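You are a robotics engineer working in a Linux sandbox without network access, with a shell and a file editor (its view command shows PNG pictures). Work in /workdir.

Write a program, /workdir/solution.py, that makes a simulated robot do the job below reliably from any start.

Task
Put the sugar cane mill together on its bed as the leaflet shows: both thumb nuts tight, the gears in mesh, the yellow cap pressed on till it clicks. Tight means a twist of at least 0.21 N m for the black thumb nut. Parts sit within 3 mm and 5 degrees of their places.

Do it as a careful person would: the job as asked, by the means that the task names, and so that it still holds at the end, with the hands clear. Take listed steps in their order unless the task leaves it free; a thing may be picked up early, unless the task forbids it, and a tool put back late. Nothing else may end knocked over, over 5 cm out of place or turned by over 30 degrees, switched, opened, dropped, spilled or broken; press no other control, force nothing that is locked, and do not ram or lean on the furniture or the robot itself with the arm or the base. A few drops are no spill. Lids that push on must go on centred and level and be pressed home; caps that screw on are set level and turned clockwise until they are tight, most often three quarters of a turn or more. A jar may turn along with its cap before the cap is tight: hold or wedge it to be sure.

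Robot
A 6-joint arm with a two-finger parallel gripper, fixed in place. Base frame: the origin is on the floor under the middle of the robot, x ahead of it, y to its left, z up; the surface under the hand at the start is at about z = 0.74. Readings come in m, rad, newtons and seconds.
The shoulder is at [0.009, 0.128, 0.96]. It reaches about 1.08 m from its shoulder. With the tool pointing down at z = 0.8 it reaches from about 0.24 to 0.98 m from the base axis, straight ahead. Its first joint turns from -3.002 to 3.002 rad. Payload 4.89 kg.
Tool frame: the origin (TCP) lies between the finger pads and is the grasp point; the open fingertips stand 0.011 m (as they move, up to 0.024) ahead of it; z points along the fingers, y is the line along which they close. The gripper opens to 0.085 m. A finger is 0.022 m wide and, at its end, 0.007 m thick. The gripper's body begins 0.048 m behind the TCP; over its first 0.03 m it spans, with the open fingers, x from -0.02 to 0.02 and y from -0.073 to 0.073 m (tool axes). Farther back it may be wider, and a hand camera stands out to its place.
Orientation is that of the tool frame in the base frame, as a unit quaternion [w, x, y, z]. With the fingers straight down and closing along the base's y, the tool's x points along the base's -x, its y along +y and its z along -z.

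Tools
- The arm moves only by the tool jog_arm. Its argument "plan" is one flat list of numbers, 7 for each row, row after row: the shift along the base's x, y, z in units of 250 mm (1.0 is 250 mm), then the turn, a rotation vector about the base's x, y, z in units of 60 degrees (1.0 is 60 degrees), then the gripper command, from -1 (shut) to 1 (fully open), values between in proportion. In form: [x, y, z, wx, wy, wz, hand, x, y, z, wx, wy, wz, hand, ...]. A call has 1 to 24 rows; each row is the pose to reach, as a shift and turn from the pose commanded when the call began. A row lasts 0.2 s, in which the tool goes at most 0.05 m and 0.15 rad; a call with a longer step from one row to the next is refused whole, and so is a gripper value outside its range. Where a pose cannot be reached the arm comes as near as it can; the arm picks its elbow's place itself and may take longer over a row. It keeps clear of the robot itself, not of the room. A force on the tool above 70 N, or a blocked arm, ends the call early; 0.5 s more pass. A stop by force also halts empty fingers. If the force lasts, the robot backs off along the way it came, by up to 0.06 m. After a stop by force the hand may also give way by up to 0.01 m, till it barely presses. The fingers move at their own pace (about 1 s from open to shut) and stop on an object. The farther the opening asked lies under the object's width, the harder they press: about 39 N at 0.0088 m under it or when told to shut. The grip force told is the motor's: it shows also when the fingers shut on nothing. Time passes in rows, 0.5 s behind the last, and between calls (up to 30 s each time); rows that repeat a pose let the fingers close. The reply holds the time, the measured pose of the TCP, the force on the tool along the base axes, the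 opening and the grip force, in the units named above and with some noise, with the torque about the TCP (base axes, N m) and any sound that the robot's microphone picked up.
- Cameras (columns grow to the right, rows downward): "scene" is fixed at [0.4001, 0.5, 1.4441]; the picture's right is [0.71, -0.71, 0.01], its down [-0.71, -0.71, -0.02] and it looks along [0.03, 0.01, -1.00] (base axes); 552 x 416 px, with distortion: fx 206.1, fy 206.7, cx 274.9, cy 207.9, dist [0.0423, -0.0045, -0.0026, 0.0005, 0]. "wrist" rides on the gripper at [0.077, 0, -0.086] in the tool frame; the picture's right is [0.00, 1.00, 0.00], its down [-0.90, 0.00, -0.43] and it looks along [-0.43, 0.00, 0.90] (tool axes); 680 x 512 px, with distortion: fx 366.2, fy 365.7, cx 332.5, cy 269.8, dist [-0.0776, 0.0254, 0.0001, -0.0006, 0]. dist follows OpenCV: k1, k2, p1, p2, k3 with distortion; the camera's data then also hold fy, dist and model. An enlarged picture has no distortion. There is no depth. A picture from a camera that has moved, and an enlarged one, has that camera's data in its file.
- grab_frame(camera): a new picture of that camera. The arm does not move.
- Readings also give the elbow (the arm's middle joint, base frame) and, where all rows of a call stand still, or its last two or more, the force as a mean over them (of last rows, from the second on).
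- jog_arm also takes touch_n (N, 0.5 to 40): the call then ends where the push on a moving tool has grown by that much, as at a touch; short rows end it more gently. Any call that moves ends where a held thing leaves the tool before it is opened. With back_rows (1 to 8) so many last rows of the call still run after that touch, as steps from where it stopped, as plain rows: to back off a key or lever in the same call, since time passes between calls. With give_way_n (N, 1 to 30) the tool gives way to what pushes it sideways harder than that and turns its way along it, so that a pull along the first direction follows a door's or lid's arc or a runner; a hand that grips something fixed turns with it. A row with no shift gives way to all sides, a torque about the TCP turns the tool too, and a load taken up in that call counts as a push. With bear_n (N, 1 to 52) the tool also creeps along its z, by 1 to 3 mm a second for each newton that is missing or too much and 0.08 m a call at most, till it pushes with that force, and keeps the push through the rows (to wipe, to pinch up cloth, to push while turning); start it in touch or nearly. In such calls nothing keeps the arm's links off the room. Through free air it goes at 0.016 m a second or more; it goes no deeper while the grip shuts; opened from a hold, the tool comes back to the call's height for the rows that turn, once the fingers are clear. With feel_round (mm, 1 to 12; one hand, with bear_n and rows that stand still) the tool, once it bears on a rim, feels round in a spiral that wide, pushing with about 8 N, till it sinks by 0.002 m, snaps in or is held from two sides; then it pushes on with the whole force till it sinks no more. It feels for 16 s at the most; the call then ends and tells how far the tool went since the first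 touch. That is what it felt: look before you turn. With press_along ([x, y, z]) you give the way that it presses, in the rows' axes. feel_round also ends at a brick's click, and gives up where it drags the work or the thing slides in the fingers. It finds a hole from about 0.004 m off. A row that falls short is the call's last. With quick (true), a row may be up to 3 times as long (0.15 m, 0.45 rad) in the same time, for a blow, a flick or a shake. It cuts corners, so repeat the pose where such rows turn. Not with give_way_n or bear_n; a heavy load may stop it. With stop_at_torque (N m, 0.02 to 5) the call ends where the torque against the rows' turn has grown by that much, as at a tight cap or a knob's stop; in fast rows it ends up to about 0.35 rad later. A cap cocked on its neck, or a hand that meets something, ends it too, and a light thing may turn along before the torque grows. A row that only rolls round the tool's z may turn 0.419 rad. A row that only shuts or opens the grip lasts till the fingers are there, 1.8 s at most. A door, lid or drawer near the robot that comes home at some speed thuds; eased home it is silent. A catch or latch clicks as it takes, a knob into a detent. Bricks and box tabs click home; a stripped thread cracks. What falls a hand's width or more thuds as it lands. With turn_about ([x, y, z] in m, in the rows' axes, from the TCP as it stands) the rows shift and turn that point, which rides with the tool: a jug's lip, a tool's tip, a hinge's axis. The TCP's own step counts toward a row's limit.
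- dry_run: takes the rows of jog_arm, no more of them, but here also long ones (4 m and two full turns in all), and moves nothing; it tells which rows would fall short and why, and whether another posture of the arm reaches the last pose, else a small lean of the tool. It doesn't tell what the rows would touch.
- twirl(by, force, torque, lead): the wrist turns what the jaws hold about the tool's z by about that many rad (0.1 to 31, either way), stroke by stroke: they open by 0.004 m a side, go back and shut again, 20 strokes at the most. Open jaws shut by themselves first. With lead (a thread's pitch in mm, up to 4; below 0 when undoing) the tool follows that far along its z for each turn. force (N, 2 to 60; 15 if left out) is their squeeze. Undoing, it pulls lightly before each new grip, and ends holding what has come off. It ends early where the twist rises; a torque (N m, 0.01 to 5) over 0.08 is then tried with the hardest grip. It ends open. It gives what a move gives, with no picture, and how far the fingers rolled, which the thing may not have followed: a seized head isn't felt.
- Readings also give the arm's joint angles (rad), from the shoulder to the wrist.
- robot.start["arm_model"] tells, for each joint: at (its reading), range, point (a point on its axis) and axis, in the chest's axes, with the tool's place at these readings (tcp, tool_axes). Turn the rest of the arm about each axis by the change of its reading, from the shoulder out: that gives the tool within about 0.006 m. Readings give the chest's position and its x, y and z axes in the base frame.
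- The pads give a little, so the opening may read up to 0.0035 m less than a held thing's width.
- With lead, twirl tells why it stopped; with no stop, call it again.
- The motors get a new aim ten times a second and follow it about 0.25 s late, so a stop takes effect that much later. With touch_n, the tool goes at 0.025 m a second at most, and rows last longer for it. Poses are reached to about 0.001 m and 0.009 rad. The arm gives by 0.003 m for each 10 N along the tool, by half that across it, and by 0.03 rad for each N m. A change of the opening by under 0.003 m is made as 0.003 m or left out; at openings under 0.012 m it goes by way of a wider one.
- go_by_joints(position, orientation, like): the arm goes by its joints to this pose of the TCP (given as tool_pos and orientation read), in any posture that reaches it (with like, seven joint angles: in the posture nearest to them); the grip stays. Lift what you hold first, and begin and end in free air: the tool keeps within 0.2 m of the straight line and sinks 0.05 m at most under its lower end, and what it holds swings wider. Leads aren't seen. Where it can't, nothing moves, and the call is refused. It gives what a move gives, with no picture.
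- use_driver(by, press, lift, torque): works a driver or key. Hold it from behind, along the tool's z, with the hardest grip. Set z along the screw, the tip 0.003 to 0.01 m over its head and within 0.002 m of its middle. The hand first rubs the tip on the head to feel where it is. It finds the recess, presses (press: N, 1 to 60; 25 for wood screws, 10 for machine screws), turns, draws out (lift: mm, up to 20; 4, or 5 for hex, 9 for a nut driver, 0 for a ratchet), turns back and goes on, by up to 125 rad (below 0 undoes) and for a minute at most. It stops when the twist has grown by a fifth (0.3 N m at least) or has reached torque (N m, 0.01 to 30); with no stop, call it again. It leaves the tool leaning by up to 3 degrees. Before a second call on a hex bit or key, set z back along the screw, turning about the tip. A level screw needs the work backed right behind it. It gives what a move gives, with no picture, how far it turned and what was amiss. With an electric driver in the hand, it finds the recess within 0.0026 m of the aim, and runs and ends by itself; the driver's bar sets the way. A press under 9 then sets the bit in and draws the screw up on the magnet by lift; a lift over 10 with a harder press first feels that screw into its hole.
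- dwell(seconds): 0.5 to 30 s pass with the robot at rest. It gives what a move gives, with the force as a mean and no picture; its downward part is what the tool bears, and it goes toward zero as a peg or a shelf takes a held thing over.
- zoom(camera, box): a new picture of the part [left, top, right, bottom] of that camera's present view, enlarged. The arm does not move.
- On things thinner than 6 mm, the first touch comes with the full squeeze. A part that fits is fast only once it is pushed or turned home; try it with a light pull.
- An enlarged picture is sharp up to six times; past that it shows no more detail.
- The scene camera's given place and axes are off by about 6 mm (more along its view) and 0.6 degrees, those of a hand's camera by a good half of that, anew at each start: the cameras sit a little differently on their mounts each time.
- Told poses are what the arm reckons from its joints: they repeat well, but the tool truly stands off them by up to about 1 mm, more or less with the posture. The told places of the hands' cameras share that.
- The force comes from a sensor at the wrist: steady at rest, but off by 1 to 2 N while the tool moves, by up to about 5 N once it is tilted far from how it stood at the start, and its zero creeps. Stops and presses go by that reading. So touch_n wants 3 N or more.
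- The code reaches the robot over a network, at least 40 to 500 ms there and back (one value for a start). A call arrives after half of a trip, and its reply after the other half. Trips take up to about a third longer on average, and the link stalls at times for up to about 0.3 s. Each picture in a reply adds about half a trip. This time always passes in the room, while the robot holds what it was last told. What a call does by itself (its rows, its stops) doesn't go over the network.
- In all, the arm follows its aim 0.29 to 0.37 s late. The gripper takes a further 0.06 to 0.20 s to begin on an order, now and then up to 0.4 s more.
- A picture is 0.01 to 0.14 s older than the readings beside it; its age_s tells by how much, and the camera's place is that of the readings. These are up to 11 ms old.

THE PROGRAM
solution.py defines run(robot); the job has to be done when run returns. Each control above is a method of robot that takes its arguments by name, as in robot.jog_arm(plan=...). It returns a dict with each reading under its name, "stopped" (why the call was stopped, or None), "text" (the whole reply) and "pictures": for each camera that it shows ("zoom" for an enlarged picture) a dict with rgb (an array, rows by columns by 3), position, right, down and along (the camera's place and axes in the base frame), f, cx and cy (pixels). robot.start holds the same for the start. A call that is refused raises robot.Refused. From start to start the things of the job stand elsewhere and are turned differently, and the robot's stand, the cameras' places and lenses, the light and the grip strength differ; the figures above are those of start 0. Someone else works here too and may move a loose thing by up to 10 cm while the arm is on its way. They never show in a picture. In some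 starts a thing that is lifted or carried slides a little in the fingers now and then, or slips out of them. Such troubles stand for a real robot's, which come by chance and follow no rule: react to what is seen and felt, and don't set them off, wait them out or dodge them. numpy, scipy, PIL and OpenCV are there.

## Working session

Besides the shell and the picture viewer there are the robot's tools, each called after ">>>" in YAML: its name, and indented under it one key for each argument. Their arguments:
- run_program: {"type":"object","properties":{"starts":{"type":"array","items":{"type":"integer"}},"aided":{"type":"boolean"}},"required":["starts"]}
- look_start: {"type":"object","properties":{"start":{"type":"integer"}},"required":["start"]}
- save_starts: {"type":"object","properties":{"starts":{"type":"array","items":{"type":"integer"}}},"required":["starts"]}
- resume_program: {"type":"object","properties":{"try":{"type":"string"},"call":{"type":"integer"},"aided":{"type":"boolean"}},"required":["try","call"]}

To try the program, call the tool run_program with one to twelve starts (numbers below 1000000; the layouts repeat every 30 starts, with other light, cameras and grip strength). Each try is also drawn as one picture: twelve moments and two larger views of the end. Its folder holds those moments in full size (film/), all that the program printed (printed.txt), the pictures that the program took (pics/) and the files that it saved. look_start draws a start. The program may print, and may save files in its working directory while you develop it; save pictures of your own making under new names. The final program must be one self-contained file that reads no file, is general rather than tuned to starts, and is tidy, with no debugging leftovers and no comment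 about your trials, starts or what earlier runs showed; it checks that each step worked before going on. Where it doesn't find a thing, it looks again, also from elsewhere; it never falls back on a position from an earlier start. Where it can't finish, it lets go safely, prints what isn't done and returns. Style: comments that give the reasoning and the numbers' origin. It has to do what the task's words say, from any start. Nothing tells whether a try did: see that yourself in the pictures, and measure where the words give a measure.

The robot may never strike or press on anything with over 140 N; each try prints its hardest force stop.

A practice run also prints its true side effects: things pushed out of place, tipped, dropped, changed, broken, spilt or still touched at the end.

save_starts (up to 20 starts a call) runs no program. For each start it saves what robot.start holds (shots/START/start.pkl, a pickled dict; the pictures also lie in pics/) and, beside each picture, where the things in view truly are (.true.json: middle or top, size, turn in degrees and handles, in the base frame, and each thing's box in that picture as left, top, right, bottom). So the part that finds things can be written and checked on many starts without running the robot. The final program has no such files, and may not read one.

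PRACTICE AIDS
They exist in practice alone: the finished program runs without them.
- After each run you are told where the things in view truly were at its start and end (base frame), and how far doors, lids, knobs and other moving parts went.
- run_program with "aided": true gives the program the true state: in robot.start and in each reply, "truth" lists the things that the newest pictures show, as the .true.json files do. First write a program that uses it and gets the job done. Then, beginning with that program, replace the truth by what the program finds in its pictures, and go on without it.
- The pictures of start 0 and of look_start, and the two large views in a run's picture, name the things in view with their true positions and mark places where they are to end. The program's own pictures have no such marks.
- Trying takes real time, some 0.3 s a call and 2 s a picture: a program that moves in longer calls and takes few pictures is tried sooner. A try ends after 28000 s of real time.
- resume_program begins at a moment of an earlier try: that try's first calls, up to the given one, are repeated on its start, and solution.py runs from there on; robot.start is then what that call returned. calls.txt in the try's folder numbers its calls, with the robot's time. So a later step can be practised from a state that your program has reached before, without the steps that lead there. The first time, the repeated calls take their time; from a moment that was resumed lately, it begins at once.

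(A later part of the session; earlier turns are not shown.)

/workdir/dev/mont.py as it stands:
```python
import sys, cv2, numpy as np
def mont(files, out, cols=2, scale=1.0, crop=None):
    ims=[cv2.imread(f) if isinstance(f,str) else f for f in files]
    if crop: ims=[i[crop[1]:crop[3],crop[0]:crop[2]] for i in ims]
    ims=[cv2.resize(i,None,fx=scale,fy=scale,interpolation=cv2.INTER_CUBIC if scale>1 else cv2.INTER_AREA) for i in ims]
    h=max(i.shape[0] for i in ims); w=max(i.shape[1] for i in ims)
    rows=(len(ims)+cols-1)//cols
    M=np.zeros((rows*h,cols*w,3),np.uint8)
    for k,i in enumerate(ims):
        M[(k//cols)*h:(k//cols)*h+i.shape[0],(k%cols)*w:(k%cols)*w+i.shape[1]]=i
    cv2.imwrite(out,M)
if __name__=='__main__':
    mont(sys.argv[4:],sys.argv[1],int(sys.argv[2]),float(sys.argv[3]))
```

```bash
cd /workdir; cat src/40_arm.py src/50_find.py
```

```text
# ---------------------------------------------------------------------------- the arm

ROW_SHIFT, ROW_TURN, MOST_ROWS = 0.048, 0.14, 24     # just inside what jog_arm allows
JOINTS = [0, 1, 3, 4, 5, 6]                          # the third of the seven readings is a dummy


class Arm:
    """Moves, grips and pictures, with the latest readings."""

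    def __init__(self, robot):
        self.robot = robot
        self.model = {key: np.array(value) for key, value in robot.start["arm_model"].items()}
        self.chest = frame(np.array(robot.start["chest axes"]).T, robot.start["chest position"])
        self.mount_error = np.eye(4)
        # The told places of the TCP and of the camera differ by a steady fraction of a millimetre.
        # The camera's has more digits, so the readings are brought into line with it.
        self.bias = np.zeros(3)
        self.read(robot.start)
        self.grip = 2 * min(self.opening / FULL_OPENING, 1.0) - 1
        self.frame_size = np.array(robot.start["pictures"]["wrist"]["rgb"].shape[1::-1])
        self.lens = robot.start["pictures"]["wrist"]

    def read(self, reply):
        w, x, y, z = reply["orientation"]
        self.pose = frame(Rotation.from_quat([x, y, z, w]).as_matrix(), reply["tool_pos"] + self.bias)
        self.joints = np.array(reply["joint angles"])[JOINTS]
        self.opening = reply["gripper_width"]
        self.force = np.array(reply.get("mean force", reply["force"]))
        self.reply = reply
        return reply

    def forward(self, joints):
        """The tool's pose at these joint angles, and each joint's axis and a point on it."""
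        pose, axes, points = self.chest, [], []
        for k, angle in zip(JOINTS, joints):
            point, axis = self.model["point"][k], self.model["axis"][k]
            axes.append(pose[:3, :3] @ axis)
            points.append(carry(pose, point))
            pose = pose @ shift(*point) @ turn(*axis * (angle - self.model["at"][k])) @ shift(*-point)
        return pose @ frame(self.model["tool_axes"].T, self.model["tcp"]), np.array(axes), np.array(points)

    def solve(self, target):
        """Joint angles for a pose in the start's elbow-up posture, or None if it is awkward to reach."""
        joints = self.model["at"][JOINTS].astype(float)
        home = self.forward(joints)[0]
        foot = carry(self.chest, self.model["point"][0])
        joints[0] += wrap(heading(target[:3, 3] - foot) - heading(home[:3, 3] - foot))
        joints[5] += wrap(joints[0] - self.model["at"][0] - heading(target[:3, 1]) + heading(home[:3, 1]))
        for _ in range(25):
            pose, axes, points = self.forward(joints)
            error = np.r_[target[:3, 3] - pose[:3, 3], turn_between(pose, target)]
            if np.abs(error).max() < 1e-4:
                break
            slopes = np.c_[np.cross(axes, pose[:3, 3] - points), axes].T
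            step = np.linalg.solve(slopes.T @ slopes + 1e-5 * np.eye(6), slopes.T @ error)
            joints += step / max(1.0, np.abs(step).max() / 0.5)
        else:
            return None
        joints[5] = wrap(joints[5])
        # Keep off the stretched elbow, the wrist's singular line and the roll's stops, and do not
        # fold the upper arm back to where the robot's own camera mast stands.
        easy = joints[1] > -0.25 and 0.3 < joints[2] < 2.6 and 0.4 < joints[4] < 2.74 and abs(joints[5]) < 2.85
        return joints if easy else None

    def jog(self, steps, **options):
        """Run rows, each a shift and a rotation vector from where the tool is aimed now."""
        rows = np.c_[np.array(steps) / np.repeat([0.25, 60 * DEG], 3), np.full(len(steps), self.grip)]
        return self.read(self.robot.jog_arm(plan=rows.ravel().tolist(), **options))

    def way_to(self, start, end, joints, speed=0.2):
        """Poses 0.2 s apart on the straight way to `end`, rolling the way round that the wrist allows."""
        final = self.solve(end)
        roll = None if final is None else (final[5] - joints[5]) - (final[0] - joints[0])
        angle = 10 * np.linalg.norm(turn_between(start, between(start, end, 0.1, roll)))
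        # Eased rows peak at 1.5 times their mean length.
        count = int(1.5 * max(apart(start, end) / min(0.2 * speed, ROW_SHIFT), angle / ROW_TURN)) + 1
        share = np.arange(count + 1) / count
        return [between(start, end, s, roll) for s in share ** 2 * (3 - 2 * share)]

    def follow(self, poses, **options):
        """Run through poses, the first of which is where the tool is; the reason for an early end, if any."""
        for first in range(0, len(poses) - 1, MOST_ROWS):
            base = poses[first]
            reply = self.jog([np.r_[pose[:3, 3] - base[:3, 3], turn_between(base, pose)]
                              for pose in poses[first + 1:first + 1 + MOST_ROWS]], **options)
            if reply["stopped"] or "out of reach" in reply["text"]:
                return reply["stopped"] or "out of reach"
        return None

    def move(self, *targets, speed=0.2):
        """Go straight from pose to pose through free air."""
        poses, joints = [self.pose], self.joints
        for target in targets:
            poses += self.way_to(poses[-1], target, joints, speed)[1:]
            joints = joints if (solved := self.solve(target)) is None else solved
        ended = self.follow(poses + poses[-1:])
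        if ended:
            raise Setback(f"a move ended early: {ended}")

    def feel(self, way, step=1 * MM, force=3.0):
        """Go by the vector `way` in short rows until something is touched; whether it was."""
        count = int(np.ceil(np.linalg.norm(way) / step))
        ended = self.follow([shift(*way * k / count) @ self.pose for k in range(count + 1)], touch_n=force)
        if ended and "force on the tool changed" not in ended:
            raise Setback(f"a move ended early: {ended}")
        return bool(ended)

    def weigh(self):
        """The steady force on the tool."""
        self.read(self.robot.dwell(seconds=0.5))
        return self.force

    def set_opening(self, opening):
        self.grip = float(np.clip(2 * opening / FULL_OPENING - 1, -1, 1))
        self.jog(np.zeros((2, 6)))

    def picture(self, point=None, span=None):
        """An enlarged hand camera picture `span` wide round a point, or the whole view."""
        box = np.r_[0, 0, self.frame_size]
        if point is not None:
            seen = carry(inverse(self.pose @ MOUNT @ self.mount_error), point)
            middle = seen[:2] / seen[2] * self.lens["f"] + (self.lens["cx"], self.lens["cy"])
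            half = self.frame_size / 2 * np.clip(span / seen[2] * self.lens["f"] / self.frame_size[0], 1 / 6, 1)
            middle = np.clip(middle, half, self.frame_size - half)
            box = np.r_[middle - half, middle + half]
        reply = self.robot.zoom(camera="wrist", box=[int(round(edge)) for edge in box])
        view = View(reply["pictures"]["zoom"], self.mount_error, self.opening)
        self.bias = self.bias + 0.3 * (view.tool[:3, 3] - self.pose[:3, 3])
        self.pose = view.tool
        return view


# ---------------------------------------------------------------------------- finding things

def offsets_within(reach, step):
    """Level offsets on a square grid."""
    side = spaced(-reach, reach, step)
    return np.array([(x, y, 0) for x in side for y in side])


def in_the_way(view, point, reach, things):
    """The things that come within `reach` of the line of sight to a point."""
    line = point + spaced(0, 1, 0.04)[:, None] * (view.pose[:3, 3] - point)
    return [thing for thing in things if thing.distance(line).min() < reach + 0.01]


def search(views, shape, poses, offsets=np.zeros((1, 3)), things=(), blur=1.5):
    """The best agreement among some poses, each tried at all the offsets, and its pose."""
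    blockers = [in_the_way(view, poses[0][:3, 3], shape.size, things) for view in views]
    best = (-1.0, poses[0])
    for pose in poses:
        edges = [view.edges(shape, pose, others, spacing=6) for view, others in zip(views, blockers)]
        scores = sum(len(e) * view.agreement(e, pose, offsets, blur) for view, e in zip(views, edges))
        # A handful of samples can agree by chance, so eight that agree with nothing are added.
        scores = scores / (sum(map(len, edges)) + 8)
        if scores.max() > best[0]:
            best = (scores.max(), shift(*offsets[scores.argmax()]) @ pose)
    return best


def fit(views, shape, pose, spread, pivot, things=(), widths=(3, 2, 1.2, 0.8)):
    """Refine a pose; `spread` tells how free it is along and about the axes of `pivot`."""
    def moved(six):
        return pivot @ twist(six) @ inverse(pivot) @ pose
    sightings = [(view, view.edges(shape, pose, in_the_way(view, pose[:3, 3], shape.size, things), spacing=3),
                  lambda six, back=inverse(view.pose): back @ moved(six)) for view in views]
    return moved(fit_edges(sightings, spread, widths))


def about(point, rotation):
    return shift(*point) @ turn(*rotation) @ shift(*-point)


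def upright(pose):
    return pose[2, 2] > np.cos(8 * DEG)


def settle(views, kind, pose, things, reach, yaws=(0.0,)):
    """The agreement and pose of a part that rests within `reach` of a pose, turned by one of `yaws`."""
    core = carry(pose, kind.core)
    views = [view for view in views if view.shows(core)]
    if not views:
        return 0.0, pose
    step = max(1.5 * min(view.pixel_size(core) for view in views), reach / 12)
    poses = [about(core, yaw * UP) @ pose for yaw in yaws]
    pose = search(views, kind.shape, poses, offsets_within(reach, step), things)[1]
    # What stands flat is level and at its support's height; what lies on its side may be propped up.
    loose = lean(pose[:3, 2]) > 8 * DEG
    spread = [3 * MM, 3 * MM, 3 * MM if loose else 0.2 * MM, *[0.08 if loose else 0.002] * 2, 0.08]
    pose = fit(views, kind.shape, pose, spread, shift(*carry(pose, kind.core)), things)
    return search(views, kind.shape, [pose], things=things, blur=1.0)[0], pose


class Paint:
    """What some views show of one colour, leaving out the pixels of things that are known."""

    def __init__(self, views, colour, white, things, table):
        self.layers = []
        for view in views:
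            covered = np.any([view.silhouette(thing) for thing in [*view.hand, *things]], axis=0)
            free = view.silhouette(table) & ~cv2.dilate(covered.astype(np.uint8), np.ones((5, 5))).astype(bool)
            layer = np.dstack([view.paint(colour, white) & free, free]).astype(np.float32)
            self.layers.append((view, cv2.GaussianBlur(layer, (0, 0), 1.5)))

    def share(self, places, marks):
        """For marks set off from each place, the share of their sightings that shows the colour."""
        sums = np.zeros((len(places), 2))
        for view, layer in self.layers:
            near = np.flatnonzero(view.inside(view.pixels(places + marks.mean(0))))
            if len(near):
                sums[near] += sample(layer, view.pixels(places[near, None] + marks)).mean(1)
        return sums[:, 0] / (sums[:, 1] + 0.25)


def candidates(paint, kind, rest, region):
    """Poses at one tilt, best first, where a part's marks show its colour; each with the yaws to try."""
    long = kind is PLATE or lean(rest[:3, 2]) > 8 * DEG
    marks = carry(rest, kind.marks)
    spread = np.linalg.norm(marks[:, :2], axis=1).max()
    probe = [(x, y, marks[:, 2].mean()) for x, y, _ in offsets_within(min(spread, 15 * MM), 7 * MM)]
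    places = region[paint.share(region, np.array(probe)) > 0.1]
    if len(places) == 0:
        return
    if not long:
        places = (places[:, None] + offsets_within(1 * MM, 2 * MM)[[0, 1, 2, 3]]).reshape(-1, 3)
    step = min(15 * DEG, 6 * MM / spread)
    yaws = np.arange(0, np.pi if kind is PLATE else 2 * np.pi, step) if long else [0.0]
    shares = np.array([paint.share(places, carry(turn(z=yaw), marks)) for yaw in yaws])
    if len(kind.bare) and not long:
        shares -= 0.5 * paint.share(places, carry(rest, kind.bare))
    if long:
        tries = [k * step / 2 + flip for k in (-2, -1, 0, 1, 2) for flip in (0, np.pi)[:1 + (kind is not PLATE)]]
    else:
        tries = np.arange(0, kind.period + 1e-6, min(15 * DEG, 3 * MM / kind.radius))
    best = shares.max(0)
    for _ in range(kind.count + 4):
        k = best.argmax()
        if best[k] < 0.4:
            return
        yield shift(*places[k]) @ turn(z=yaws[shares[:, k].argmax()]) @ rest, tries
        best[np.linalg.norm(places - places[k], axis=1) < np.clip(spread, 10 * MM, 25 * MM)] = 0


def green_patches(view, height):
    """Poses of the green areas that are as broad as the bed, the largest first."""
    step = 4 * MM
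    xs = spaced(-1.2, 1.2, step)
    grid = np.stack([*np.meshgrid(xs, xs), np.full((len(xs), len(xs)), height)], -1)
    pixels = view.pixels(grid)
    red, green, blue = np.moveaxis(sample(view.rgb, pixels).astype(float), 2, 0)
    # The bed's paint is far greener than the wall's, even under glare.
    mask = (green > 1.17 * red + 2) & (green > 1.08 * blue + 2) & (np.linalg.norm(grid[..., :2], axis=2) < 1.1)
    mask = cv2.morphologyEx(mask.astype(np.uint8), cv2.MORPH_CLOSE, np.ones((5, 5)))
    mask = cv2.morphologyEx(mask, cv2.MORPH_OPEN, cv2.getStructuringElement(cv2.MORPH_ELLIPSE, (19, 19)))
    count, labels = cv2.connectedComponents(mask)
    patches = []
    for label in range(1, count):
        points = grid[labels == label]
        area = len(points) * step ** 2
        if 0.015 < area < 0.08:
            long_side = np.linalg.eigh(np.cov(points[:, :2].T))[1][:, 1]
            patches.append((abs(np.log(area / 0.035)), shift(*points.mean(0)) @ turn(z=heading(long_side))))
    return [pose for _, pose in sorted(patches, key=lambda patch: patch[0])]



def calibrate(views, finger_view, bed):
    """The camera's error on its mount and the bed's pose, from views all round the bed's holes.

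    Turning about the vertical cannot show the camera's height on the tool; the fingers do.
    """
    side = spaced(-9 * MM, 9 * MM, 0.6 * MM)
    offsets = np.array(list(itertools.product(side, side, side[::3]))) @ finger_view.pose[:3, :3].T
    score, seen_tool = -1.0, finger_view.tool
    for offsets, blur in ((offsets, 2.5), (offsets / 6, 1.0)):
        scores = finger_view.agreement(FINGER_EDGES[::3], seen_tool, offsets, blur)
        score, seen_tool = scores.max(), shift(*offsets[scores.argmax()]) @ seen_tool
    found = [search([view], BED, [bed @ turn(z=yaw * DEG) for yaw in (-1, 0, 1)], offsets_within(0.02, 1 * MM))
             for view in views]
    if score < 0.3 or sum(score > 0.45 for score, _ in found) < 3:
        raise Setback("the bed's holes or the fingers were not seen well enough")

    def bed_of(unknowns):
        return bed @ shift(*unknowns[6:9]) @ turn(z=unknowns[9])

    # Each sighting: a view, edges, where they seem to be, and where they are by the unknowns.
    sightings = [(view, view.edges(BED_HOLES, pose, spacing=4), pose, bed_of)
                 for view, (score, pose) in zip(views, found) if score > 0.45]
    sightings.append((finger_view, FINGER_EDGES, seen_tool, lambda _: finger_view.tool))
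    spread = np.array([3 * MM] * 3 + [0.006] * 3 + [0.01, 0.01, 0.01, 0.03])

    def misses(unknowns):
        pixels = [view.project(carry(inverse(view.told @ twist(unknowns)) @ pose_of(unknowns), edges[::20, :3]))
                  - view.pixels(carry(seen, edges[::20, :3])) for view, edges, seen, pose_of in sightings]
        return np.r_[np.vstack(pixels).ravel() / 3, unknowns / spread]

    rough = least_squares(misses, np.zeros(10), x_scale=spread).x
    unknowns = rough + fit_edges(
        [(view, edges, lambda more, told=view.told, pose_of=pose_of:
          inverse(told @ twist(rough + more)) @ pose_of(rough + more)) for view, edges, _, pose_of in sightings],
        spread, (4, 3, 2, 1.5, 1, 0.7))
    return twist(unknowns), bed_of(unknowns)
```

```bash
cd /workdir; cat src/60_scene.py src/70_plan.py
```

```text
# ---------------------------------------------------------------------------- the work place

SURE, LIKELY = 0.6, 0.42      # edge agreement: true parts reach 0.5 to 0.9, chance stays under 0.35


class Scene:
    """What is known to stand on the table."""

    def __init__(self, bed):
        self.bed = Thing(BED, bed)
        self.level = bed[2, 3] - FLOOR_HEIGHT
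        slab = np.r_[TABLE_XS, TABLE_YS, -0.001, 0] / MM
        self.table = Thing(Shape(plain_boxes=[slab]), raised(bed, -FLOOR_HEIGHT))
        self.rack = self.leaflet = None
        self.loose, self.fitted = [], []
        self.white = np.ones(3, np.float32)

    def things(self, but=None):
        every = [self.bed, self.rack, self.leaflet, *self.fitted, *self.loose]
        return [thing for thing in every if thing is not None and thing is not but]

    def grid(self, step, inset=0.015):
        """Places all over the table but for the leaflet's stand, at height zero."""
        xs, ys = (spaced(low + inset, high - inset, step) for low, high in (TABLE_XS, TABLE_YS))
        places = carry(self.table.pose, np.stack(np.meshgrid(xs, ys, 0), -1).reshape(-1, 3))
        if self.leaflet:
            x, y, _ = carry(inverse(self.leaflet.pose), places).T
            places = places[(np.abs(x) > 0.215) | (y < 0)]
        return places * (1, 1, 0)

    def missing(self, kind):
        return kind.count - sum(part.kind is kind for part in self.loose + self.fitted)

    def find_fixtures(self, views):
        """Take the table's colour, and find the leaflet behind the bed and the rack beside it."""
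        places = (self.grid(0.01) + self.level * UP)[:, None]
        colours = np.vstack([sample(view.rgb, view.pixels(places))[view.inside(view.pixels(places))] for view in views])
        # Bare table is most of what is seen and lighter than nearly all the rest.
        self.white = np.median(colours[colours.sum(1) > np.percentile(colours.sum(1), 40)], axis=0).astype(np.float32)
        found = []
        for shape, place, slope in ((LEAFLET, (0, 0.2), LEAFLET_SLOPE), (RACK, (-0.32, 0.02), 0)):
            poses = [self.table.pose @ shift(*place) @ turn(z=yaw) @ turn(x=slope) for yaw in np.arange(-14, 15, 1.5) * DEG]
            score, pose = search(views, shape, poses, offsets_within(0.1, 4 * MM), [self.bed], blur=2.5)
            pose = fit(views, shape, pose, [4 * MM, 4 * MM, 1e-4, 1e-4, 1e-4, 0.03], shift(*pose[:3, 3]), [self.bed])
            found.append(Thing(shape, pose) if score > 0.3 else None)
        self.leaflet, self.rack = found

    def find_parts(self, views, region, kinds=KINDS):
        """Add the missing parts that these views show standing, lying or leaning on the table."""
        for threshold in (SURE, LIKELY):
            for kind in kinds:
                if self.missing(kind):
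                    self.find_kind(views, region, kind, threshold)

    def find_kind(self, views, region, kind, threshold):
        paint = Paint(views, kind.colour, self.white, self.things(), self.table)
        found = []
        for tilt in kind.tilts:
            for pose, yaws in candidates(paint, kind, kind.resting(tilt, self.level), region):
                if not any(score > SURE and self.clash(kind.at(pose), [part]) for score, part in found):
                    score, pose = settle(views, kind, pose, self.things(), 6 * MM, yaws)
                    DEBUG(kind.name, tilt, score, pose)
                    found.append((score - 0.05 * (tilt > 0), kind.at(pose)))
            if sum(score > SURE for score, _ in found) >= self.missing(kind):
                break
        for score, part in sorted(found, key=lambda pair: -pair[0]):
            if score > threshold and self.missing(kind) and not self.clash(part, self.things()):
                part.score = score
                self.loose.append(part)

    @staticmethod
    def clash(part, things):
        """Whether a supposed part would reach into a thing by more than the pictures can be wrong."""
        points = np.vstack([part.skin, part.core])
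        return any(min(thing.distance(points).min(), part.distance(thing.skin).min()) < -3 * MM
                   for thing in things if apart(thing.pose, part.pose) < thing.shape.size + part.shape.size)


def DEBUG(*a):
    pass
# ---------------------------------------------------------------------------- room to move

ROOMY = 6 * MM        # more room than this earns a grasp no further credit


class Room:
    """Measures how near the hand, or what it holds, comes to the table and the things on it."""

    def __init__(self, arm, things, level):
        self.arm, self.things, self.level = arm, things, level
        self.points = np.vstack([thing.skin for thing in things] or [np.zeros((0, 3))])

    def gap(self, shape, pose, most=ROOMY):
        """The distance from a shape to the nearest thing, or `most` if that is less."""
        corners = carry(pose, shape.corners)
        near = self.points[((self.points > corners.min(0) - most) & (self.points < corners.max(0) + most)).all(1)]
        near = carry(inverse(pose), near)
        near = near[((near > shape.corners.min(0) - most) & (near < shape.corners.max(0) + most)).all(1)]
        return min(most, shape.distance(near).min()) if len(near) else most

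    def above_table(self, shape, pose):
        return carry(pose, shape.corners)[:, 2].min() - self.level

    def reaches(self, pose):
        """Whether the arm can take this pose with its wrist housings (6 cm in radius) clear."""
        joints = self.arm.solve(pose)
        if joints is None:
            return False
        housings = self.arm.forward(joints)[2][3:5]
        return housings[:, 2].min() > self.level + 0.08 and all(
            thing.distance(housings).min() > 0.075 for thing in self.things)

    def shaft(self, shape, pose, least):
        """The least gap as a shape rises straight up from a pose; it gives up under `least`."""
        gap = ROOMY
        for height in np.array([0, 5, 12, 20, 30, 45, 60, 80, 100]) * MM:
            gap = min(gap, self.gap(shape, raised(pose, height)))
            if gap < least:
                break
        return gap

    def route(self, end, load, margin=12 * MM):
        """Up, across and down to `end`, no higher than `load` (shapes at poses in the tool) needs.

        Carrying low keeps the fall short if a part slips.
        """
        ends, lifts = [self.arm.pose, end], [0.0, 0.0]
        while max(lifts) < 0.35:
            high = [raised(pose, lift) for pose, lift in zip(ends, lifts)]
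            way = self.arm.way_to(*high, self.arm.joints, speed=0.1)
            blocked = next((k for k, pose in enumerate(way) if any(
                min(self.gap(shape, pose @ held, margin), self.above_table(shape, pose @ held)) < margin
                for shape, held in load)), None)
            if blocked is None:
                if any(self.arm.solve(pose) is None for pose in way[1:-1:3]):
                    return None
                return [pose for pose, lift in zip(high, lifts) if lift] + [end]
            share = blocked / (len(way) - 1)
            for k in sorted((0, 1), key=lambda k: abs(k - share) + 3 * high[k][2, 3] * (0.15 < share < 0.85)):
                if self.arm.solve(raised(high[k], 12 * MM)) is not None:
                    lifts[k] += 12 * MM
                    break
            else:
                return None
        return None


class Grasp:
    """How the hand holds a part: the tool's pose in the part's axes and the width between the pads."""

    def __init__(self, tool, width, cost=0.0):
        self.tool, self.width, self.cost = tool, width, cost


def pinch(point, width, yaw, pitch, depth, cost=0.0):
    """The grasp whose fingertips reach `depth` past a point of the part (millimetres)."""
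    ahead = fingertip(width * MM) - depth * MM
    return Grasp(shift(*np.multiply(point, MM)) @ hand_down(yaw, pitch) @ shift(z=-ahead), width * MM, cost)


def fitting_grasps(kind, yaws):
    """Grasps from straight above, with the fingertips just clear of what the part is fitted on."""
    def all_round(width, low):
        return [pinch((0, 0, low), width, yaw, 0, 0) for yaw in yaws]

    if kind is PLATE:
        return [pinch((x, 0, 1.8), 44, yaw, 0, 0, abs(x) / 10) for x in (0, -25, 25) for yaw in (0, np.pi)]
    if kind is CRANK:
        return [pinch((27, 0, 3), 15, yaw, 0, 0) for yaw in (0, np.pi)]
    if kind in (SIDE, KING):
        return [pinch((0, 0, 89), 8.4, k * np.pi / 2, 0, 0) for k in range(4)]
    return all_round(*{STRAINER: (38, 13.5), BUSH: (28, 13.5), PILLAR: (22, 48), NUT: (29, 3),
                       GEAR: (24, 11.5), CAP: (22, 2)}[kind])
```

```bash
cd /workdir; cat dev/tail_exp.py dev/head.py dev/util.py dev/t_find.py
```

```text
NAMES={'brass bush':BUSH,'juice strainer':STRAINER,'pale side roller':SIDE,'dark king roller':KING,'spacer pillar':PILLAR,'green top plate':PLATE,'black thumb nut':NUT,'red gear':GEAR,'mill crank':CRANK,'yellow crank cap':CAP}
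def six(T): return np.r_[T[:3,3]*1e3,Rotation.from_matrix(T[:3,:3]).as_rotvec()/DEG]
class Job:
    def __init__(s,robot):
        s.robot=robot; s.arm=Arm(robot)
    def vantage(s,point,yaw,dist,pitches=(0,0.15,0.3,-0.15,0.44,-0.3)):
        for pitch in pitches:
            R=hand_down(yaw,pitch); cam=R@MOUNT
            T=shift(*(point-cam[:3,3]-dist*cam[:3,2]))@R
            if s.arm.solve(T) is not None: return T
    def setup(s):
        arm=s.arm
        for c in green_patches(View(s.robot.start['pictures']['scene']),0.772):
            p=c[:3,3]; T=s.vantage(p,heading(p),0.40,(0.1,0,-0.2))
            if T is None: continue
            arm.move(T); v=arm.picture(p,0.5)
            c=(green_patches(v,0.772) or [c])[0]
            if c[:3,1]@p<0: c=c@turn(z=np.pi)
            sc,bed=search([v],BED,[c@shift(y=0.0175)@turn(z=a*DEG) for a in np.arange(-8,8.1,1)],offsets_within(0.03,0.002))
            if sc>0.4: break
        back=heading(bed[:3,1]); p=carry(bed,[0,-0.015,0]); V=[]
        for dy,dist,pit in ((0,0.30,0),(1.5,0.30,0),(2.6,0.30,0),(-2.6,0.30,0),(-1.5,0.30,0),(0,0.36,-0.4)):
            T=s.vantage(p,back+dy,dist,(pit,))
            if T is None: continue
            arm.move(T); V.append(arm.picture(p,0.25))
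        arm.mount_error,bed=calibrate(V,arm.picture(carry(arm.pose,[0.011,0,-.005]),0.125),bed)
        print('cal',six(arm.mount_error),six(bed))
        s.scene=Scene(bed); V=[]
        for y in (-0.13,0.12):
            for x in (-0.45,-0.15,0.15,0.45)[::1 if y<0 else -1]:
                p=carry(bed,[x,y,-0.032]); T=s.vantage(p,back-x*0.6,0.46,(0.15,0.3,0.44,0,-0.15,-0.3))
                if T is None: continue
                arm.move(T); V.append(arm.picture(p,0.62))
        s.scene.find_fixtures(V); s.scene.find_parts(V,s.scene.grid(.004))
        print('missing',[k.name for k in KINDS if s.scene.missing(k)])
    def room(s,but=None): return Room(s.arm,s.scene.things(but),s.scene.level)
    def travel(s,T,load=[],but=None):
        r=s.room(but).route(T,[(hand_shape(round(s.arm.opening,3)),np.eye(4))]+load)
        if r is None: raise Setback('no route')
        s.arm.move(*r)
    def look(s,part,span=0.13):
        v=s.arm.picture(part.core,max(span,2.6*part.kind.radius)); k=part.kind
        yaws=np.arange(0,90,5)*DEG if k in (SIDE,KING) else [0]
        sc,pose=settle([v],k,part.pose,s.scene.things(part),4*MM,yaws)
        if k in (SIDE,KING):
            sh=Shape(boxes=[(-4.2,4.2,-4.2,4.2,87,104 if k is SIDE else 121)]); v=s.arm.picture(carry(pose,[0,0,.1]),.05)
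            sc2,pose=search([v],sh,[pose@turn(z=a*DEG) for a in range(0,90,2)],offsets_within(.0008,.0004),blur=2.5); print('   square',round(sc2,2))
        print('  look',k.name,round(sc,2),six(inverse(part.pose)@pose))
        new=k.at(pose); s.scene.loose[s.scene.loose.index(part)]=new; return new
    def fit(s,kind,goal,mouth,hook=None):
        arm=s.arm; sc=s.scene; back=heading(sc.bed.pose[:3,1])
        part=min([p for p in sc.loose if p.kind is kind],key=lambda p:np.linalg.norm(p.core[:2]))
        s.travel(s.vantage(part.core,heading(part.core),0.24)); part=s.look(part)
        room=s.room(part); best=None
        for g in fitting_grasps(kind,np.arange(24)*15*DEG):
            T=part.pose@g.tool
            if not room.reaches(T): continue
            v=room.shaft(hand_shape(g.width+.01),T,0)/MM-g.cost-abs(wrap(heading(-T[:3,0])-back))*.3
            if best is None or v>best[0]: best=(v,g,T)
        v,g,T=best; print('  grasp',round(v,1))
        arm.set_opening(g.width+.01); s.travel(T@shift(z=-.03)); arm.move(T,speed=.05); arm.set_opening(g.width-.01)
        print('  width',arm.opening,arm.reply['gripper_force'],arm.force)
        sc.loose.remove(part); held=inverse(arm.pose)@part.pose; held[1,3]=inverse(g.tool)[1,3]; room=s.room(); best=None
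        for a in np.arange(0,2*np.pi-.01,kind.period or 15*DEG):
            G=goal@turn(z=a); T=G@inverse(held)
            if not room.reaches(T): continue
            v=room.shaft(hand_shape(g.width+.005),T,0)/MM-abs(wrap(heading(-T[:3,0])-back))*.3
            if best is None or v>best[0]: best=(v,G)
        v,G=best; print('  place',round(v,1))
        s.travel(raised(G,mouth+.006)@inverse(held),[(kind.shape,held)])
        P=arm.pose@held; v=arm.picture(carry(P,kind.core),max(.06,3*kind.radius))
        P2=fit([v],kind.shape,P,[.002,.0003,.002,.005,.05,.05 if kind.period else .001],arm.pose@shift(z=.015),widths=(8,5,3,2,1))
        print('  in hand',round(search([v],kind.shape,[P2])[0],2),six(inverse(P)@P2),'tool',six(inverse(arm.pose)@P2)[:3]-six(held)[:3])
        arm.move(raised(G,mouth+.005)@inverse(held),speed=.05); arm.move(shift(*(raised(G,mouth+.004)-arm.pose@held)[:3,3])@arm.pose); f0=arm.weigh().copy()
        left=lambda:((arm.pose@held)[2,3]-G[2,3])/MM
        print('  aim err',six(inverse(G)@arm.pose@held))
        for k in range(4):
            t=arm.feel(-UP*(left()+2)*MM,1.5*MM,3+2*k); print('  feel',t,round(left(),2),arm.weigh()-f0,arm.reply['text'].count('lick'))
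            if left()<1.2 or kind in (NUT,CAP): break
        if left()>1.2 and kind not in (NUT,CAP):
            d=arm.jog(np.zeros((5,6)),bear_n=8,feel_round=2); print('  FEEL',d['stopped'],[l for l in d['text'].split('\n') if ':' not in l or 'fe' in l],left(),six(inverse(G)@arm.pose@held))
            t=arm.feel(-UP*(left()+2)*MM,1.5*MM,4); print('  feel',t,round(left(),2),arm.weigh()-f0)
        if hook: hook(left)
        arm.set_opening(g.width+.006); arm.move(raised(arm.pose,.05),speed=.1)
        v=arm.picture(carry(G,kind.core),max(.1,3*kind.radius)); P=fit([v],kind.shape,G,[.001,.001,.001,.02,.02,.05],shift(*carry(G,kind.core)),sc.things(),(5,3,2,1))
        print('  after',round(search([v],kind.shape,[P],things=sc.things())[0],2),six(inverse(G)@P))
        sc.fitted.append(kind.at(G)); arm.set_opening(.085)
    def save(s,n):
        _pk.dump((s.arm.mount_error,s.arm.bias,s.scene.bed.pose,s.scene.white,s.scene.rack.pose,s.scene.leaflet.pose,[[(KINDS.index(p.kind),p.pose) for p in l] for l in (s.scene.loose,s.scene.fitted)]),open(f'/workdir/dev/state_{n}.pkl','wb')); print('SAVED',n,'call',s.robot.n)
    def load(s,n):
        s.arm.mount_error,s.arm.bias,B,w,r,l,(lo,fi)=_pk.load(open(f'/workdir/dev/state_{n}.pkl','rb'))
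        sc=s.scene=Scene(B); sc.white=w; sc.rack=Thing(RACK,r); sc.leaflet=Thing(LEAFLET,l)
        sc.loose=[KINDS[k].at(p) for k,p in lo]; sc.fitted=[KINDS[k].at(p) for k,p in fi]
def extra(d): return [l for l in d['text'].split('\n') if l.split(':')[0] not in ('time','tool_pos','orientation','force','moment','gripper_width','gripper_force','joint angles','elbow','chest position','chest axes',"joints allow a turn about the tool's z of",'mean force')]
def run(robot):
    robot=Rec(robot); J=Job(robot); arm=J.arm; first=FIRST
    if first: J.load(first)
    else: J.setup(); J.save(0)
    at=lambda x,y,z,a=0:J.scene.bed.pose@shift(x*MM,y*MM,z*MM)@turn(z=a*DEG)
    def screw(left):
        for by in (6.28,6.28,31,31):
            d=arm.read(robot.twirl(by=by,lead=1.25,torque=0.3)); print('  twirl',d['time'],round(left(),2),arm.opening,extra(d))
            arm.picture(carry(arm.pose,[0,0,.015]),.06)
            if 'twist' in d['text'] and 'no ' not in d['text'][:0] and d['stopped']: break
    def press(left):
        f0=arm.weigh().copy()
        for k in range(14):
            d=arm.jog([[0,0,-.001,0,0,0]]*3); print('  press',round(left(),2),arm.force-f0,extra(d))
            if arm.force[2]-f0[2]>25: break
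        arm.feel(UP*.008,2*MM,40)
    steps=[(STRAINER,at(0,-52,-12),.012)]+[(BUSH,at(x,0,-12),.012) for x in ROLLER_XS]+[(KING,at(0,0,-8),.016)]+[(SIDE,at(x,0,-8,15),.016) for x in (-50,50)]+[(PILLAR,at(x,0,0),.1) for x in STUD_XS]+[(PLATE,at(0,0,70),.055)]+[(NUT,at(x,0,80),.02,screw) for x in STUD_XS]
    steps+=[(GEAR,at(0,0,80),.045)]+[(GEAR,at(x,0,80,15),.021) for x in (-50,50)]+[(CRANK,at(0,0,102),.023),(CAP,at(0,0,114),.011,press)]
    for i,st in list(enumerate(steps))[first:]:
        print(i+1,st[0].name,J.arm.reply['time'])
        try: J.fit(*st); J.save(i+1)
        except Exception: print(_tb.format_exc()); return
FIRST=0
# ---- dev harness ----
import pickle as _pk, time as _time, os as _os, traceback as _tb
class Rec:
    def __init__(s,robot):
        s._r=robot; s.start=robot.start; s.Refused=robot.Refused; s.n=0; s.f=open('rec.pkl','wb'); s.dump('start',{},robot.start)
    def dump(s,name,kw,d):
        d=dict(d); 
        if d.get('pictures'): d['pictures']={k:{**v,'rgb':cv2.imencode('.png',np.asarray(v['rgb']))[1]} for k,v in d['pictures'].items()}
        _pk.dump((name,kw,d),s.f); s.f.flush()
    def __getattr__(s,name):
        fn=getattr(s._r,name)
        def call(**kw):
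            d=fn(**kw); s.n+=1; s.dump(name,kw,d); s.last=d; return d
        return call
np.set_printoptions(precision=2,suppress=True,linewidth=200)
import sys,pickle,glob; sys.path.insert(0,'/workdir/dev')
from lib import *
from mont import mont
np.set_printoptions(precision=2,suppress=True,linewidth=200)
def load(run,pics=True):
    if not str(run).startswith('/'): run=glob.glob(f'/workdir/runs/{int(run):03d}_*')[0]
    out=[]; f=open(run+'/rec.pkl','rb')
    while True:
        try: n,kw,d=pickle.load(f)
        except EOFError: return out
        if pics and d.get('pictures'):
            for v in d['pictures'].values(): v['rgb']=cv2.imdecode(v['rgb'],1)
        out.append((n,kw,d))
def overlay(view,items,k=1.5,gamma=0.8):
    im=cv2.resize((255*(view.rgb[...,::-1]/255.)**gamma).astype(np.uint8),None,fx=k,fy=k,interpolation=cv2.INTER_CUBIC)
    for it in items:
        E,pose=it[:2]; col=it[2] if len(it)>2 else (255,0,255)
        if isinstance(E,Shape): E=view.edges(E,pose)
        for u in view.pixels(carry(pose,E[:,:3])): cv2.circle(im,tuple(np.round(((u+.5)*k-.5)*16).astype(int).tolist()),14,col,-1,cv2.LINE_AA,4)
    return im
def views_of(run,mount=np.eye(4)):
    V=[];w=0.085
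    for n,kw,d in load(run):
        w=d.get('gripper_width',w)
        if n=='zoom': v=View(d['pictures']['zoom'],mount,w); v.w=w; v.truth=d.get('truth'); V.append(v)
    return V
def survey_of(s):
    M,B=pickle.load(open('/workdir/dev/cal7c.pkl','rb'))[s]
    V=views_of(f'/workdir/runs/007_start{s}',M)
    return V[-15:-7],B,V
from util import *
import lib,time
NAMES={'brass bush':BUSH,'juice strainer':STRAINER,'pale side roller':SIDE,'dark king roller':KING,'spacer pillar':PILLAR,'green top plate':PLATE,'black thumb nut':NUT,'red gear':GEAR,'mill crank':CRANK,'yellow crank cap':CAP}
def centre(p):
    s=p.shape.skin; return carry(p.pose,(s.min(0)+s.max(0))/2)
if __name__=='__main__':
  for s in map(int,sys.argv[1:]):
    S,B,V=survey_of(s); t=time.time(); log=[]
    lib.DEBUG=lambda n,tl,sc,p:log.append((n,round(tl/DEG),round(sc,2),(inverse(B)@p)[:2,3]*1e3))
    sc=Scene(B); sc.find_fixtures(S); t1=time.time(); sc.find_parts(S,sc.grid(.004))
    print('== start',s,sc.white,round(t1-t,1),round(time.time()-t1,1),'missing',[k.name for k in KINDS if sc.missing(k)])
    T={(t['name'],tuple(np.round(t['centre'],2))):t for v in V for t in (v.truth or [])}.values()
    for p in sc.loose:
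        c=[t for t in T if NAMES[t['name']] is p.kind]
        t=min(c,key=lambda t:np.linalg.norm(t['centre']-centre(p))) if c else None
        print(f'  {p.kind.name:12s} {p.score:.2f} tilt {np.arccos(p.pose[2,2])/DEG:.0f} yaw {heading(p.pose[:3,0])/DEG:.0f}',*([(centre(p)-t['centre'])*1e3,t['tilt'],t['yaw']] if t else []))
    print('  others',[(n,tl,x) for n,tl,x,p in log if x>.3 and not any(np.linalg.norm((inverse(B)@q.pose)[:2,3]*1e3-p)<2 and q.kind.name==n for q in sc.loose)])
    mont([overlay(v,[(v.edges(p.shape,p.pose,sc.things(p),3),p.pose) for p in sc.things()],1.3) for v in S[:2]+S[5:7]],f'/tmp/m{s}.png',2,1)
```

```bash
cd /workdir; ls; ls runs runs/010_start2 | head -60; cat runs/010_start2/printed.txt | cut -c1-220 | head -150
```

```text
__pycache__
dev
pics
runs
shots
solution.py
src
start0
runs:
002_start0
003_start11
004_start0
005_start13
006_start13
007_start0
007_start12
007_start16
007_start19
007_start4
007_start7
008_start2
009_start2
010_start2

runs/010_start2:
calls.txt
film
film.png
pics
printed.txt
rec.pkl
solution.py
cal [ 1.16 -1.16 -3.23 -0.22  0.22 -0.14] [ 614.6  -262.14  774.7    -0.     -0.   -135.16]
missing []
SAVED 0 call 33
1 strainer 84.7
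  look strainer 0.88 [-0.19  0.35 -0.19 -0.01  0.06  0.03]
  grasp 6.0
  width 0.038 22.0 [ 0.19 -0.17  0.67]
  place 1.9
  in hand 0.84 [ 0.02  0.2   0.35  0.2  -0.38 -0.  ] tool [ 0.27  0.19 -0.27]
  aim err [ 0.27  0.1  16.75  0.   -0.19 -0.38]
  feel True 0.15 [-0.2   0.73  0.77] 0
  after 0.93 [-0.1  -0.26 -0.55 -0.24 -0.37  0.26]
SAVED 1 call 50
2 bush 144.5
  look bush 0.89 [-0.4   0.43  0.05 -0.03  0.01 -1.14]
  grasp 2.3
  width 0.0279 22.0 [-0.1   0.15  0.62]
  place 1.7
  in hand 0.87 [ 0.42 -0.26 -0.5  -1.03 -1.13 -0.01] tool [-0.31  0.    0.38]
  aim err [ 0.45 -0.85 16.74 -0.08 -0.11 -0.17]
  feel True 10.24 [ 0.16 -0.37  0.32] 0
  feel False 0.14 [-0.9   0.3   3.72] 0
  after 0.91 [ 0.46 -0.45 -0.47 -0.24 -0.49  0.25]
SAVED 2 call 69
3 bush 182.6
  look bush 0.9 [ 0.06 -0.11 -0.06  0.02  0.01 -0.38]
  grasp 2.7
  width 0.0272 20.8 [-0.11  0.54  0.32]
  place 1.8
  in hand 0.87 [ 0.77 -0.62 -0.27 -1.07 -1.13 -0.01] tool [-0.73 -0.04  0.45]
  aim err [ 0.24 -0.51 16.16 -0.2   0.02 -0.38]
  feel True -0.14 [-0.22 -0.43 -0.02] 0
  after 0.91 [ 0.27 -0.47 -0.37 -0.33 -0.2  -0.59]
SAVED 3 call 86
4 bush 218.7
  look bush 0.92 [-0.11  0.46 -0.3  -0.    0.01 -2.14]
  grasp 6.0
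  width 0.0276 21.9 [-0.31  0.05  0.68]
  place 2.0
  in hand 0.88 [ 0.57 -0.71 -0.15 -1.   -1.08 -0.01] tool [-0.85  0.03  0.32]
  aim err [ 0.43 -0.09 15.26 -0.12 -0.06 -0.03]
  feel True -0.14 [0.11 0.3  0.66] 0
  after 0.91 [-0.37 -0.31 -0.49 -0.38 -0.26 -0.09]
SAVED 4 call 104
5 king roller 263.9
   square 0.54
  look king roller 0.71 [ 0.65 -0.48 -0.02 -0.   -0.02 72.75]
  grasp 6.0
  width 0.0084 25.8 [-0.24  0.    0.69]
  place 6.0
  in hand 0.6 [ 0.78  0.15  0.44  0.21  0.01 -0.96] tool [ 1.1  -0.25 -0.36]
  aim err [-0.41  0.88 20.38  0.12 -0.12 -0.26]
  feel True 0.28 [ 0.29 -0.04  0.57] 0
  after 0.75 [ 0.39  0.56 -0.08 -0.05 -0.11 -0.53]
SAVED 5 call 122
6 side roller 305.7
   square 0.7
  look side roller 0.76 [ 0.85  0.34 -0.05 -0.01 -0.22 87.63]
  grasp 5.9
  width 0.0084 25.5 [0.16 0.12 1.08]
  place 5.6
  in hand 0.66 [ 0.52  0.6   1.38  0.32  0.2  -0.32] tool [ 0.37 -0.29 -1.26]
  aim err [-0.37 -0.4  19.79  0.27  0.05 -0.17]
  feel True 0.19 [0.02 0.21 1.73] 0
  after 0.8 [ 0.4  -0.47  0.69 -0.07 -0.07  0.25]
SAVED 6 call 140
7 side roller 346.9
   square 0.7
  look side roller 0.73 [ 1.22  0.21  0.15 -0.11  0.02  2.68]
  grasp 5.8
  width 0.0084 25.8 [-0.02 -0.24  0.84]
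  place 5.6
  in hand 0.63 [-0.77  0.7   1.37  0.05  0.22  2.58] tool [ 0.79 -0.26 -1.15]
  aim err [-0.12  0.43 20.19 -0.25  0.07 -0.34]
  feel True 0.39 [-0.01  0.05  0.7 ] 0
  after 0.79 [ 1.07  1.82  1.2   0.49 -0.08  0.05]
SAVED 7 call 158
8 pillar 392.2
  look pillar 0.84 [ 0.1   0.32  0.02  0.01 -0.11 -0.1 ]
  grasp 6.0
  width 0.0217 23.5 [-0.11 -0.22  0.83]
  place -0.9
  in hand 0.79 [-1.31  1.05  1.64  0.1   0.39  0.  ] tool [ 1.79 -0.09 -1.4 ]
  aim err [ -0.02   0.42 104.47   0.29  -0.08  -0.25]
  feel True 79.87 [-0.4   0.03  0.42] 0
  feel True 79.77 [-0.38  0.14 -0.22] 0
  feel False 0.07 [-1.1   0.41  3.52] 0
  after 0.74 [ 0.07  0.57  0.74 -0.1  -0.25  0.06]
SAVED 8 call 182
9 pillar 455.1
  look pillar 0.88 [-0.2   0.58 -0.07  0.07 -0.1   0.08]
  grasp 6.0
  width 0.022 23.2 [-0.12  0.33  0.6 ]
  place -1.1
  in hand 0.81 [-0.34 -0.46  0.41 -0.48  0.02 -0.  ] tool [ 0.08 -0.47 -0.4 ]
  aim err [ -0.52  -0.28 103.31  -0.03   0.06   0.1 ]
  feel True 80.01 [-0.67 -0.2   0.85] 0
  feel True 80.01 [-0.59 -0.38  0.82] 0
  feel True 79.91 [-0.41 -0.38  0.71] 0
  feel True 79.91 [-0.01 -0.65  0.7 ] 0
  FEEL None [] -0.16409864113342554 [-0.74  1.58 -0.16  0.82  1.2   0.11]
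  feel True -0.16 [-0.14  0.    0.31]
  after 0.73 [ 0.01  0.77  0.69 -0.08 -0.34  0.  ]
SAVED 9 call 208
10 top plate 520.9
  look top plate 0.87 [0.48 0.18 0.02 0.   0.05 0.05]
  grasp 6.0
  width 0.0441 24.9 [0.07 0.67 0.81]
  place 5.3
  in hand 0.66 [-0.33 -0.17 -0.   -0.    0.21  0.01] tool [ 0.11 -0.   -0.02]
  aim err [ 0.39  0.09 59.8  -0.17 -0.01  0.01]
  feel True -0.1 [ 0.37 -0.08 -0.06] 0
  after 0.68 [ 0.42  0.34  0.39  0.17 -0.28  0.02]
SAVED 10 call 227
11 thumb nut 567.4
  look thumb nut 0.88 [-0.32  0.48 -0.01 -0.08 -0.07 -0.79]
  grasp 6.0
  width 0.03 25.7 [-0.18  0.76  0.59]
  place 3.5
  in hand 0.67 [-0.57  0.23  0.27 -0.5   0.06 -0.  ] tool [ 0.6   0.03 -0.06]
  aim err [-0.34  0.16 23.94 -0.05  0.04  0.22]
  feel True 7.54 [-0.69  0.28  0.83] 0
  twirl 628.5 6.94 0.0448 ['fingers rolled: 6.283', 'strokes: 4']
  twirl 659.8 5.52 0.0448 ['fingers rolled: 6.283', 'strokes: 4']
  twirl 728.3 2.43 0.0448 ['fingers rolled: 17.977', 'strokes: 7']
  twirl 778.0 1.14 0.0452 ['fingers rolled: 7.767', 'strokes: 5', 'stopped: the twist at the wrist rose to the torque asked for']
  after 0.76 [ 0.03  0.43 -0.53  0.08 -0.85  0.25]
SAVED 11 call 252
12 thumb nut 786.6
  look thumb nut 0.85 [-0.16  0.23 -0.04 -0.05 -0.02  0.07]
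  grasp 6.0
  width 0.03 25.8 [-0.48  0.53 -0.14]
  place 3.1
  in hand 0.7 [-0.21  0.49  0.21 -0.11 -0.46  0.  ] tool [ 0.78  0.1  -0.14]
  aim err [ 0.12  0.07 23.78 -0.26  0.07 -0.23]
  feel True 7.68 [-0.21 -0.18  0.61] 0
  twirl 849.0 6.88 0.0448 ['fingers rolled: 6.283', 'strokes: 4']
  twirl 880.5 6.23 0.0448 ['fingers rolled: 6.283', 'strokes: 4']
  twirl 948.6 2.21 0.0452 ['fingers rolled: 18.326', 'strokes: 7']
  twirl 995.6 0.56 0.0445 ['fingers rolled: 7.138', 'strokes: 5', 'stopped: the twist at the wrist rose to the torque asked for']
  after 0.75 [-0.42  0.1   0.98  0.05  0.45  0.42]
SAVED 12 call 277
13 gear 1003.7
  look gear 0.86 [-0.07  0.52 -0.18  0.19 -0.14  0.03]
  grasp 6.0
  width 0.0239 24.9 [-0.23  0.86 -0.04]
  place 5.8
  in hand 0.74 [ 0.21  0.27  0.18  0.01 -0.3  -0.04] tool [0.47 0.08 0.19]
  aim err [ 0.43  0.06 49.32  0.14  0.05  0.06]
  feel True 0.32 [-0.16  0.2   1.24] 0
```

>>> look_start:
  start: 4

```text
time: 0.0
tool_pos: [0.5308, 0.1613, 1.06]
orientation: [0.0, 0.0, 1.0, 0.0]
force: [0.0, 0.0, 0.0]
moment: [0.0, 0.0, 0.0]
gripper_width: 0.085
gripper_force: 0.1
joint angles: [0.058, -0.009, 0.0, 1.792, 1.784, 1.571, 0.058]
elbow: [0.0562, 0.0071, 1.3851]
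chest position: [-0.0001, 0.0, 0.9599]
chest axes: [[1.0, 0.0, 0.0], [0.0, 1.0, 0.0], [0.0, 0.0, 1.0]]
pictures: runs/011_start4/pics/000_scene.png, runs/011_start4/pics/000_wrist.png
```

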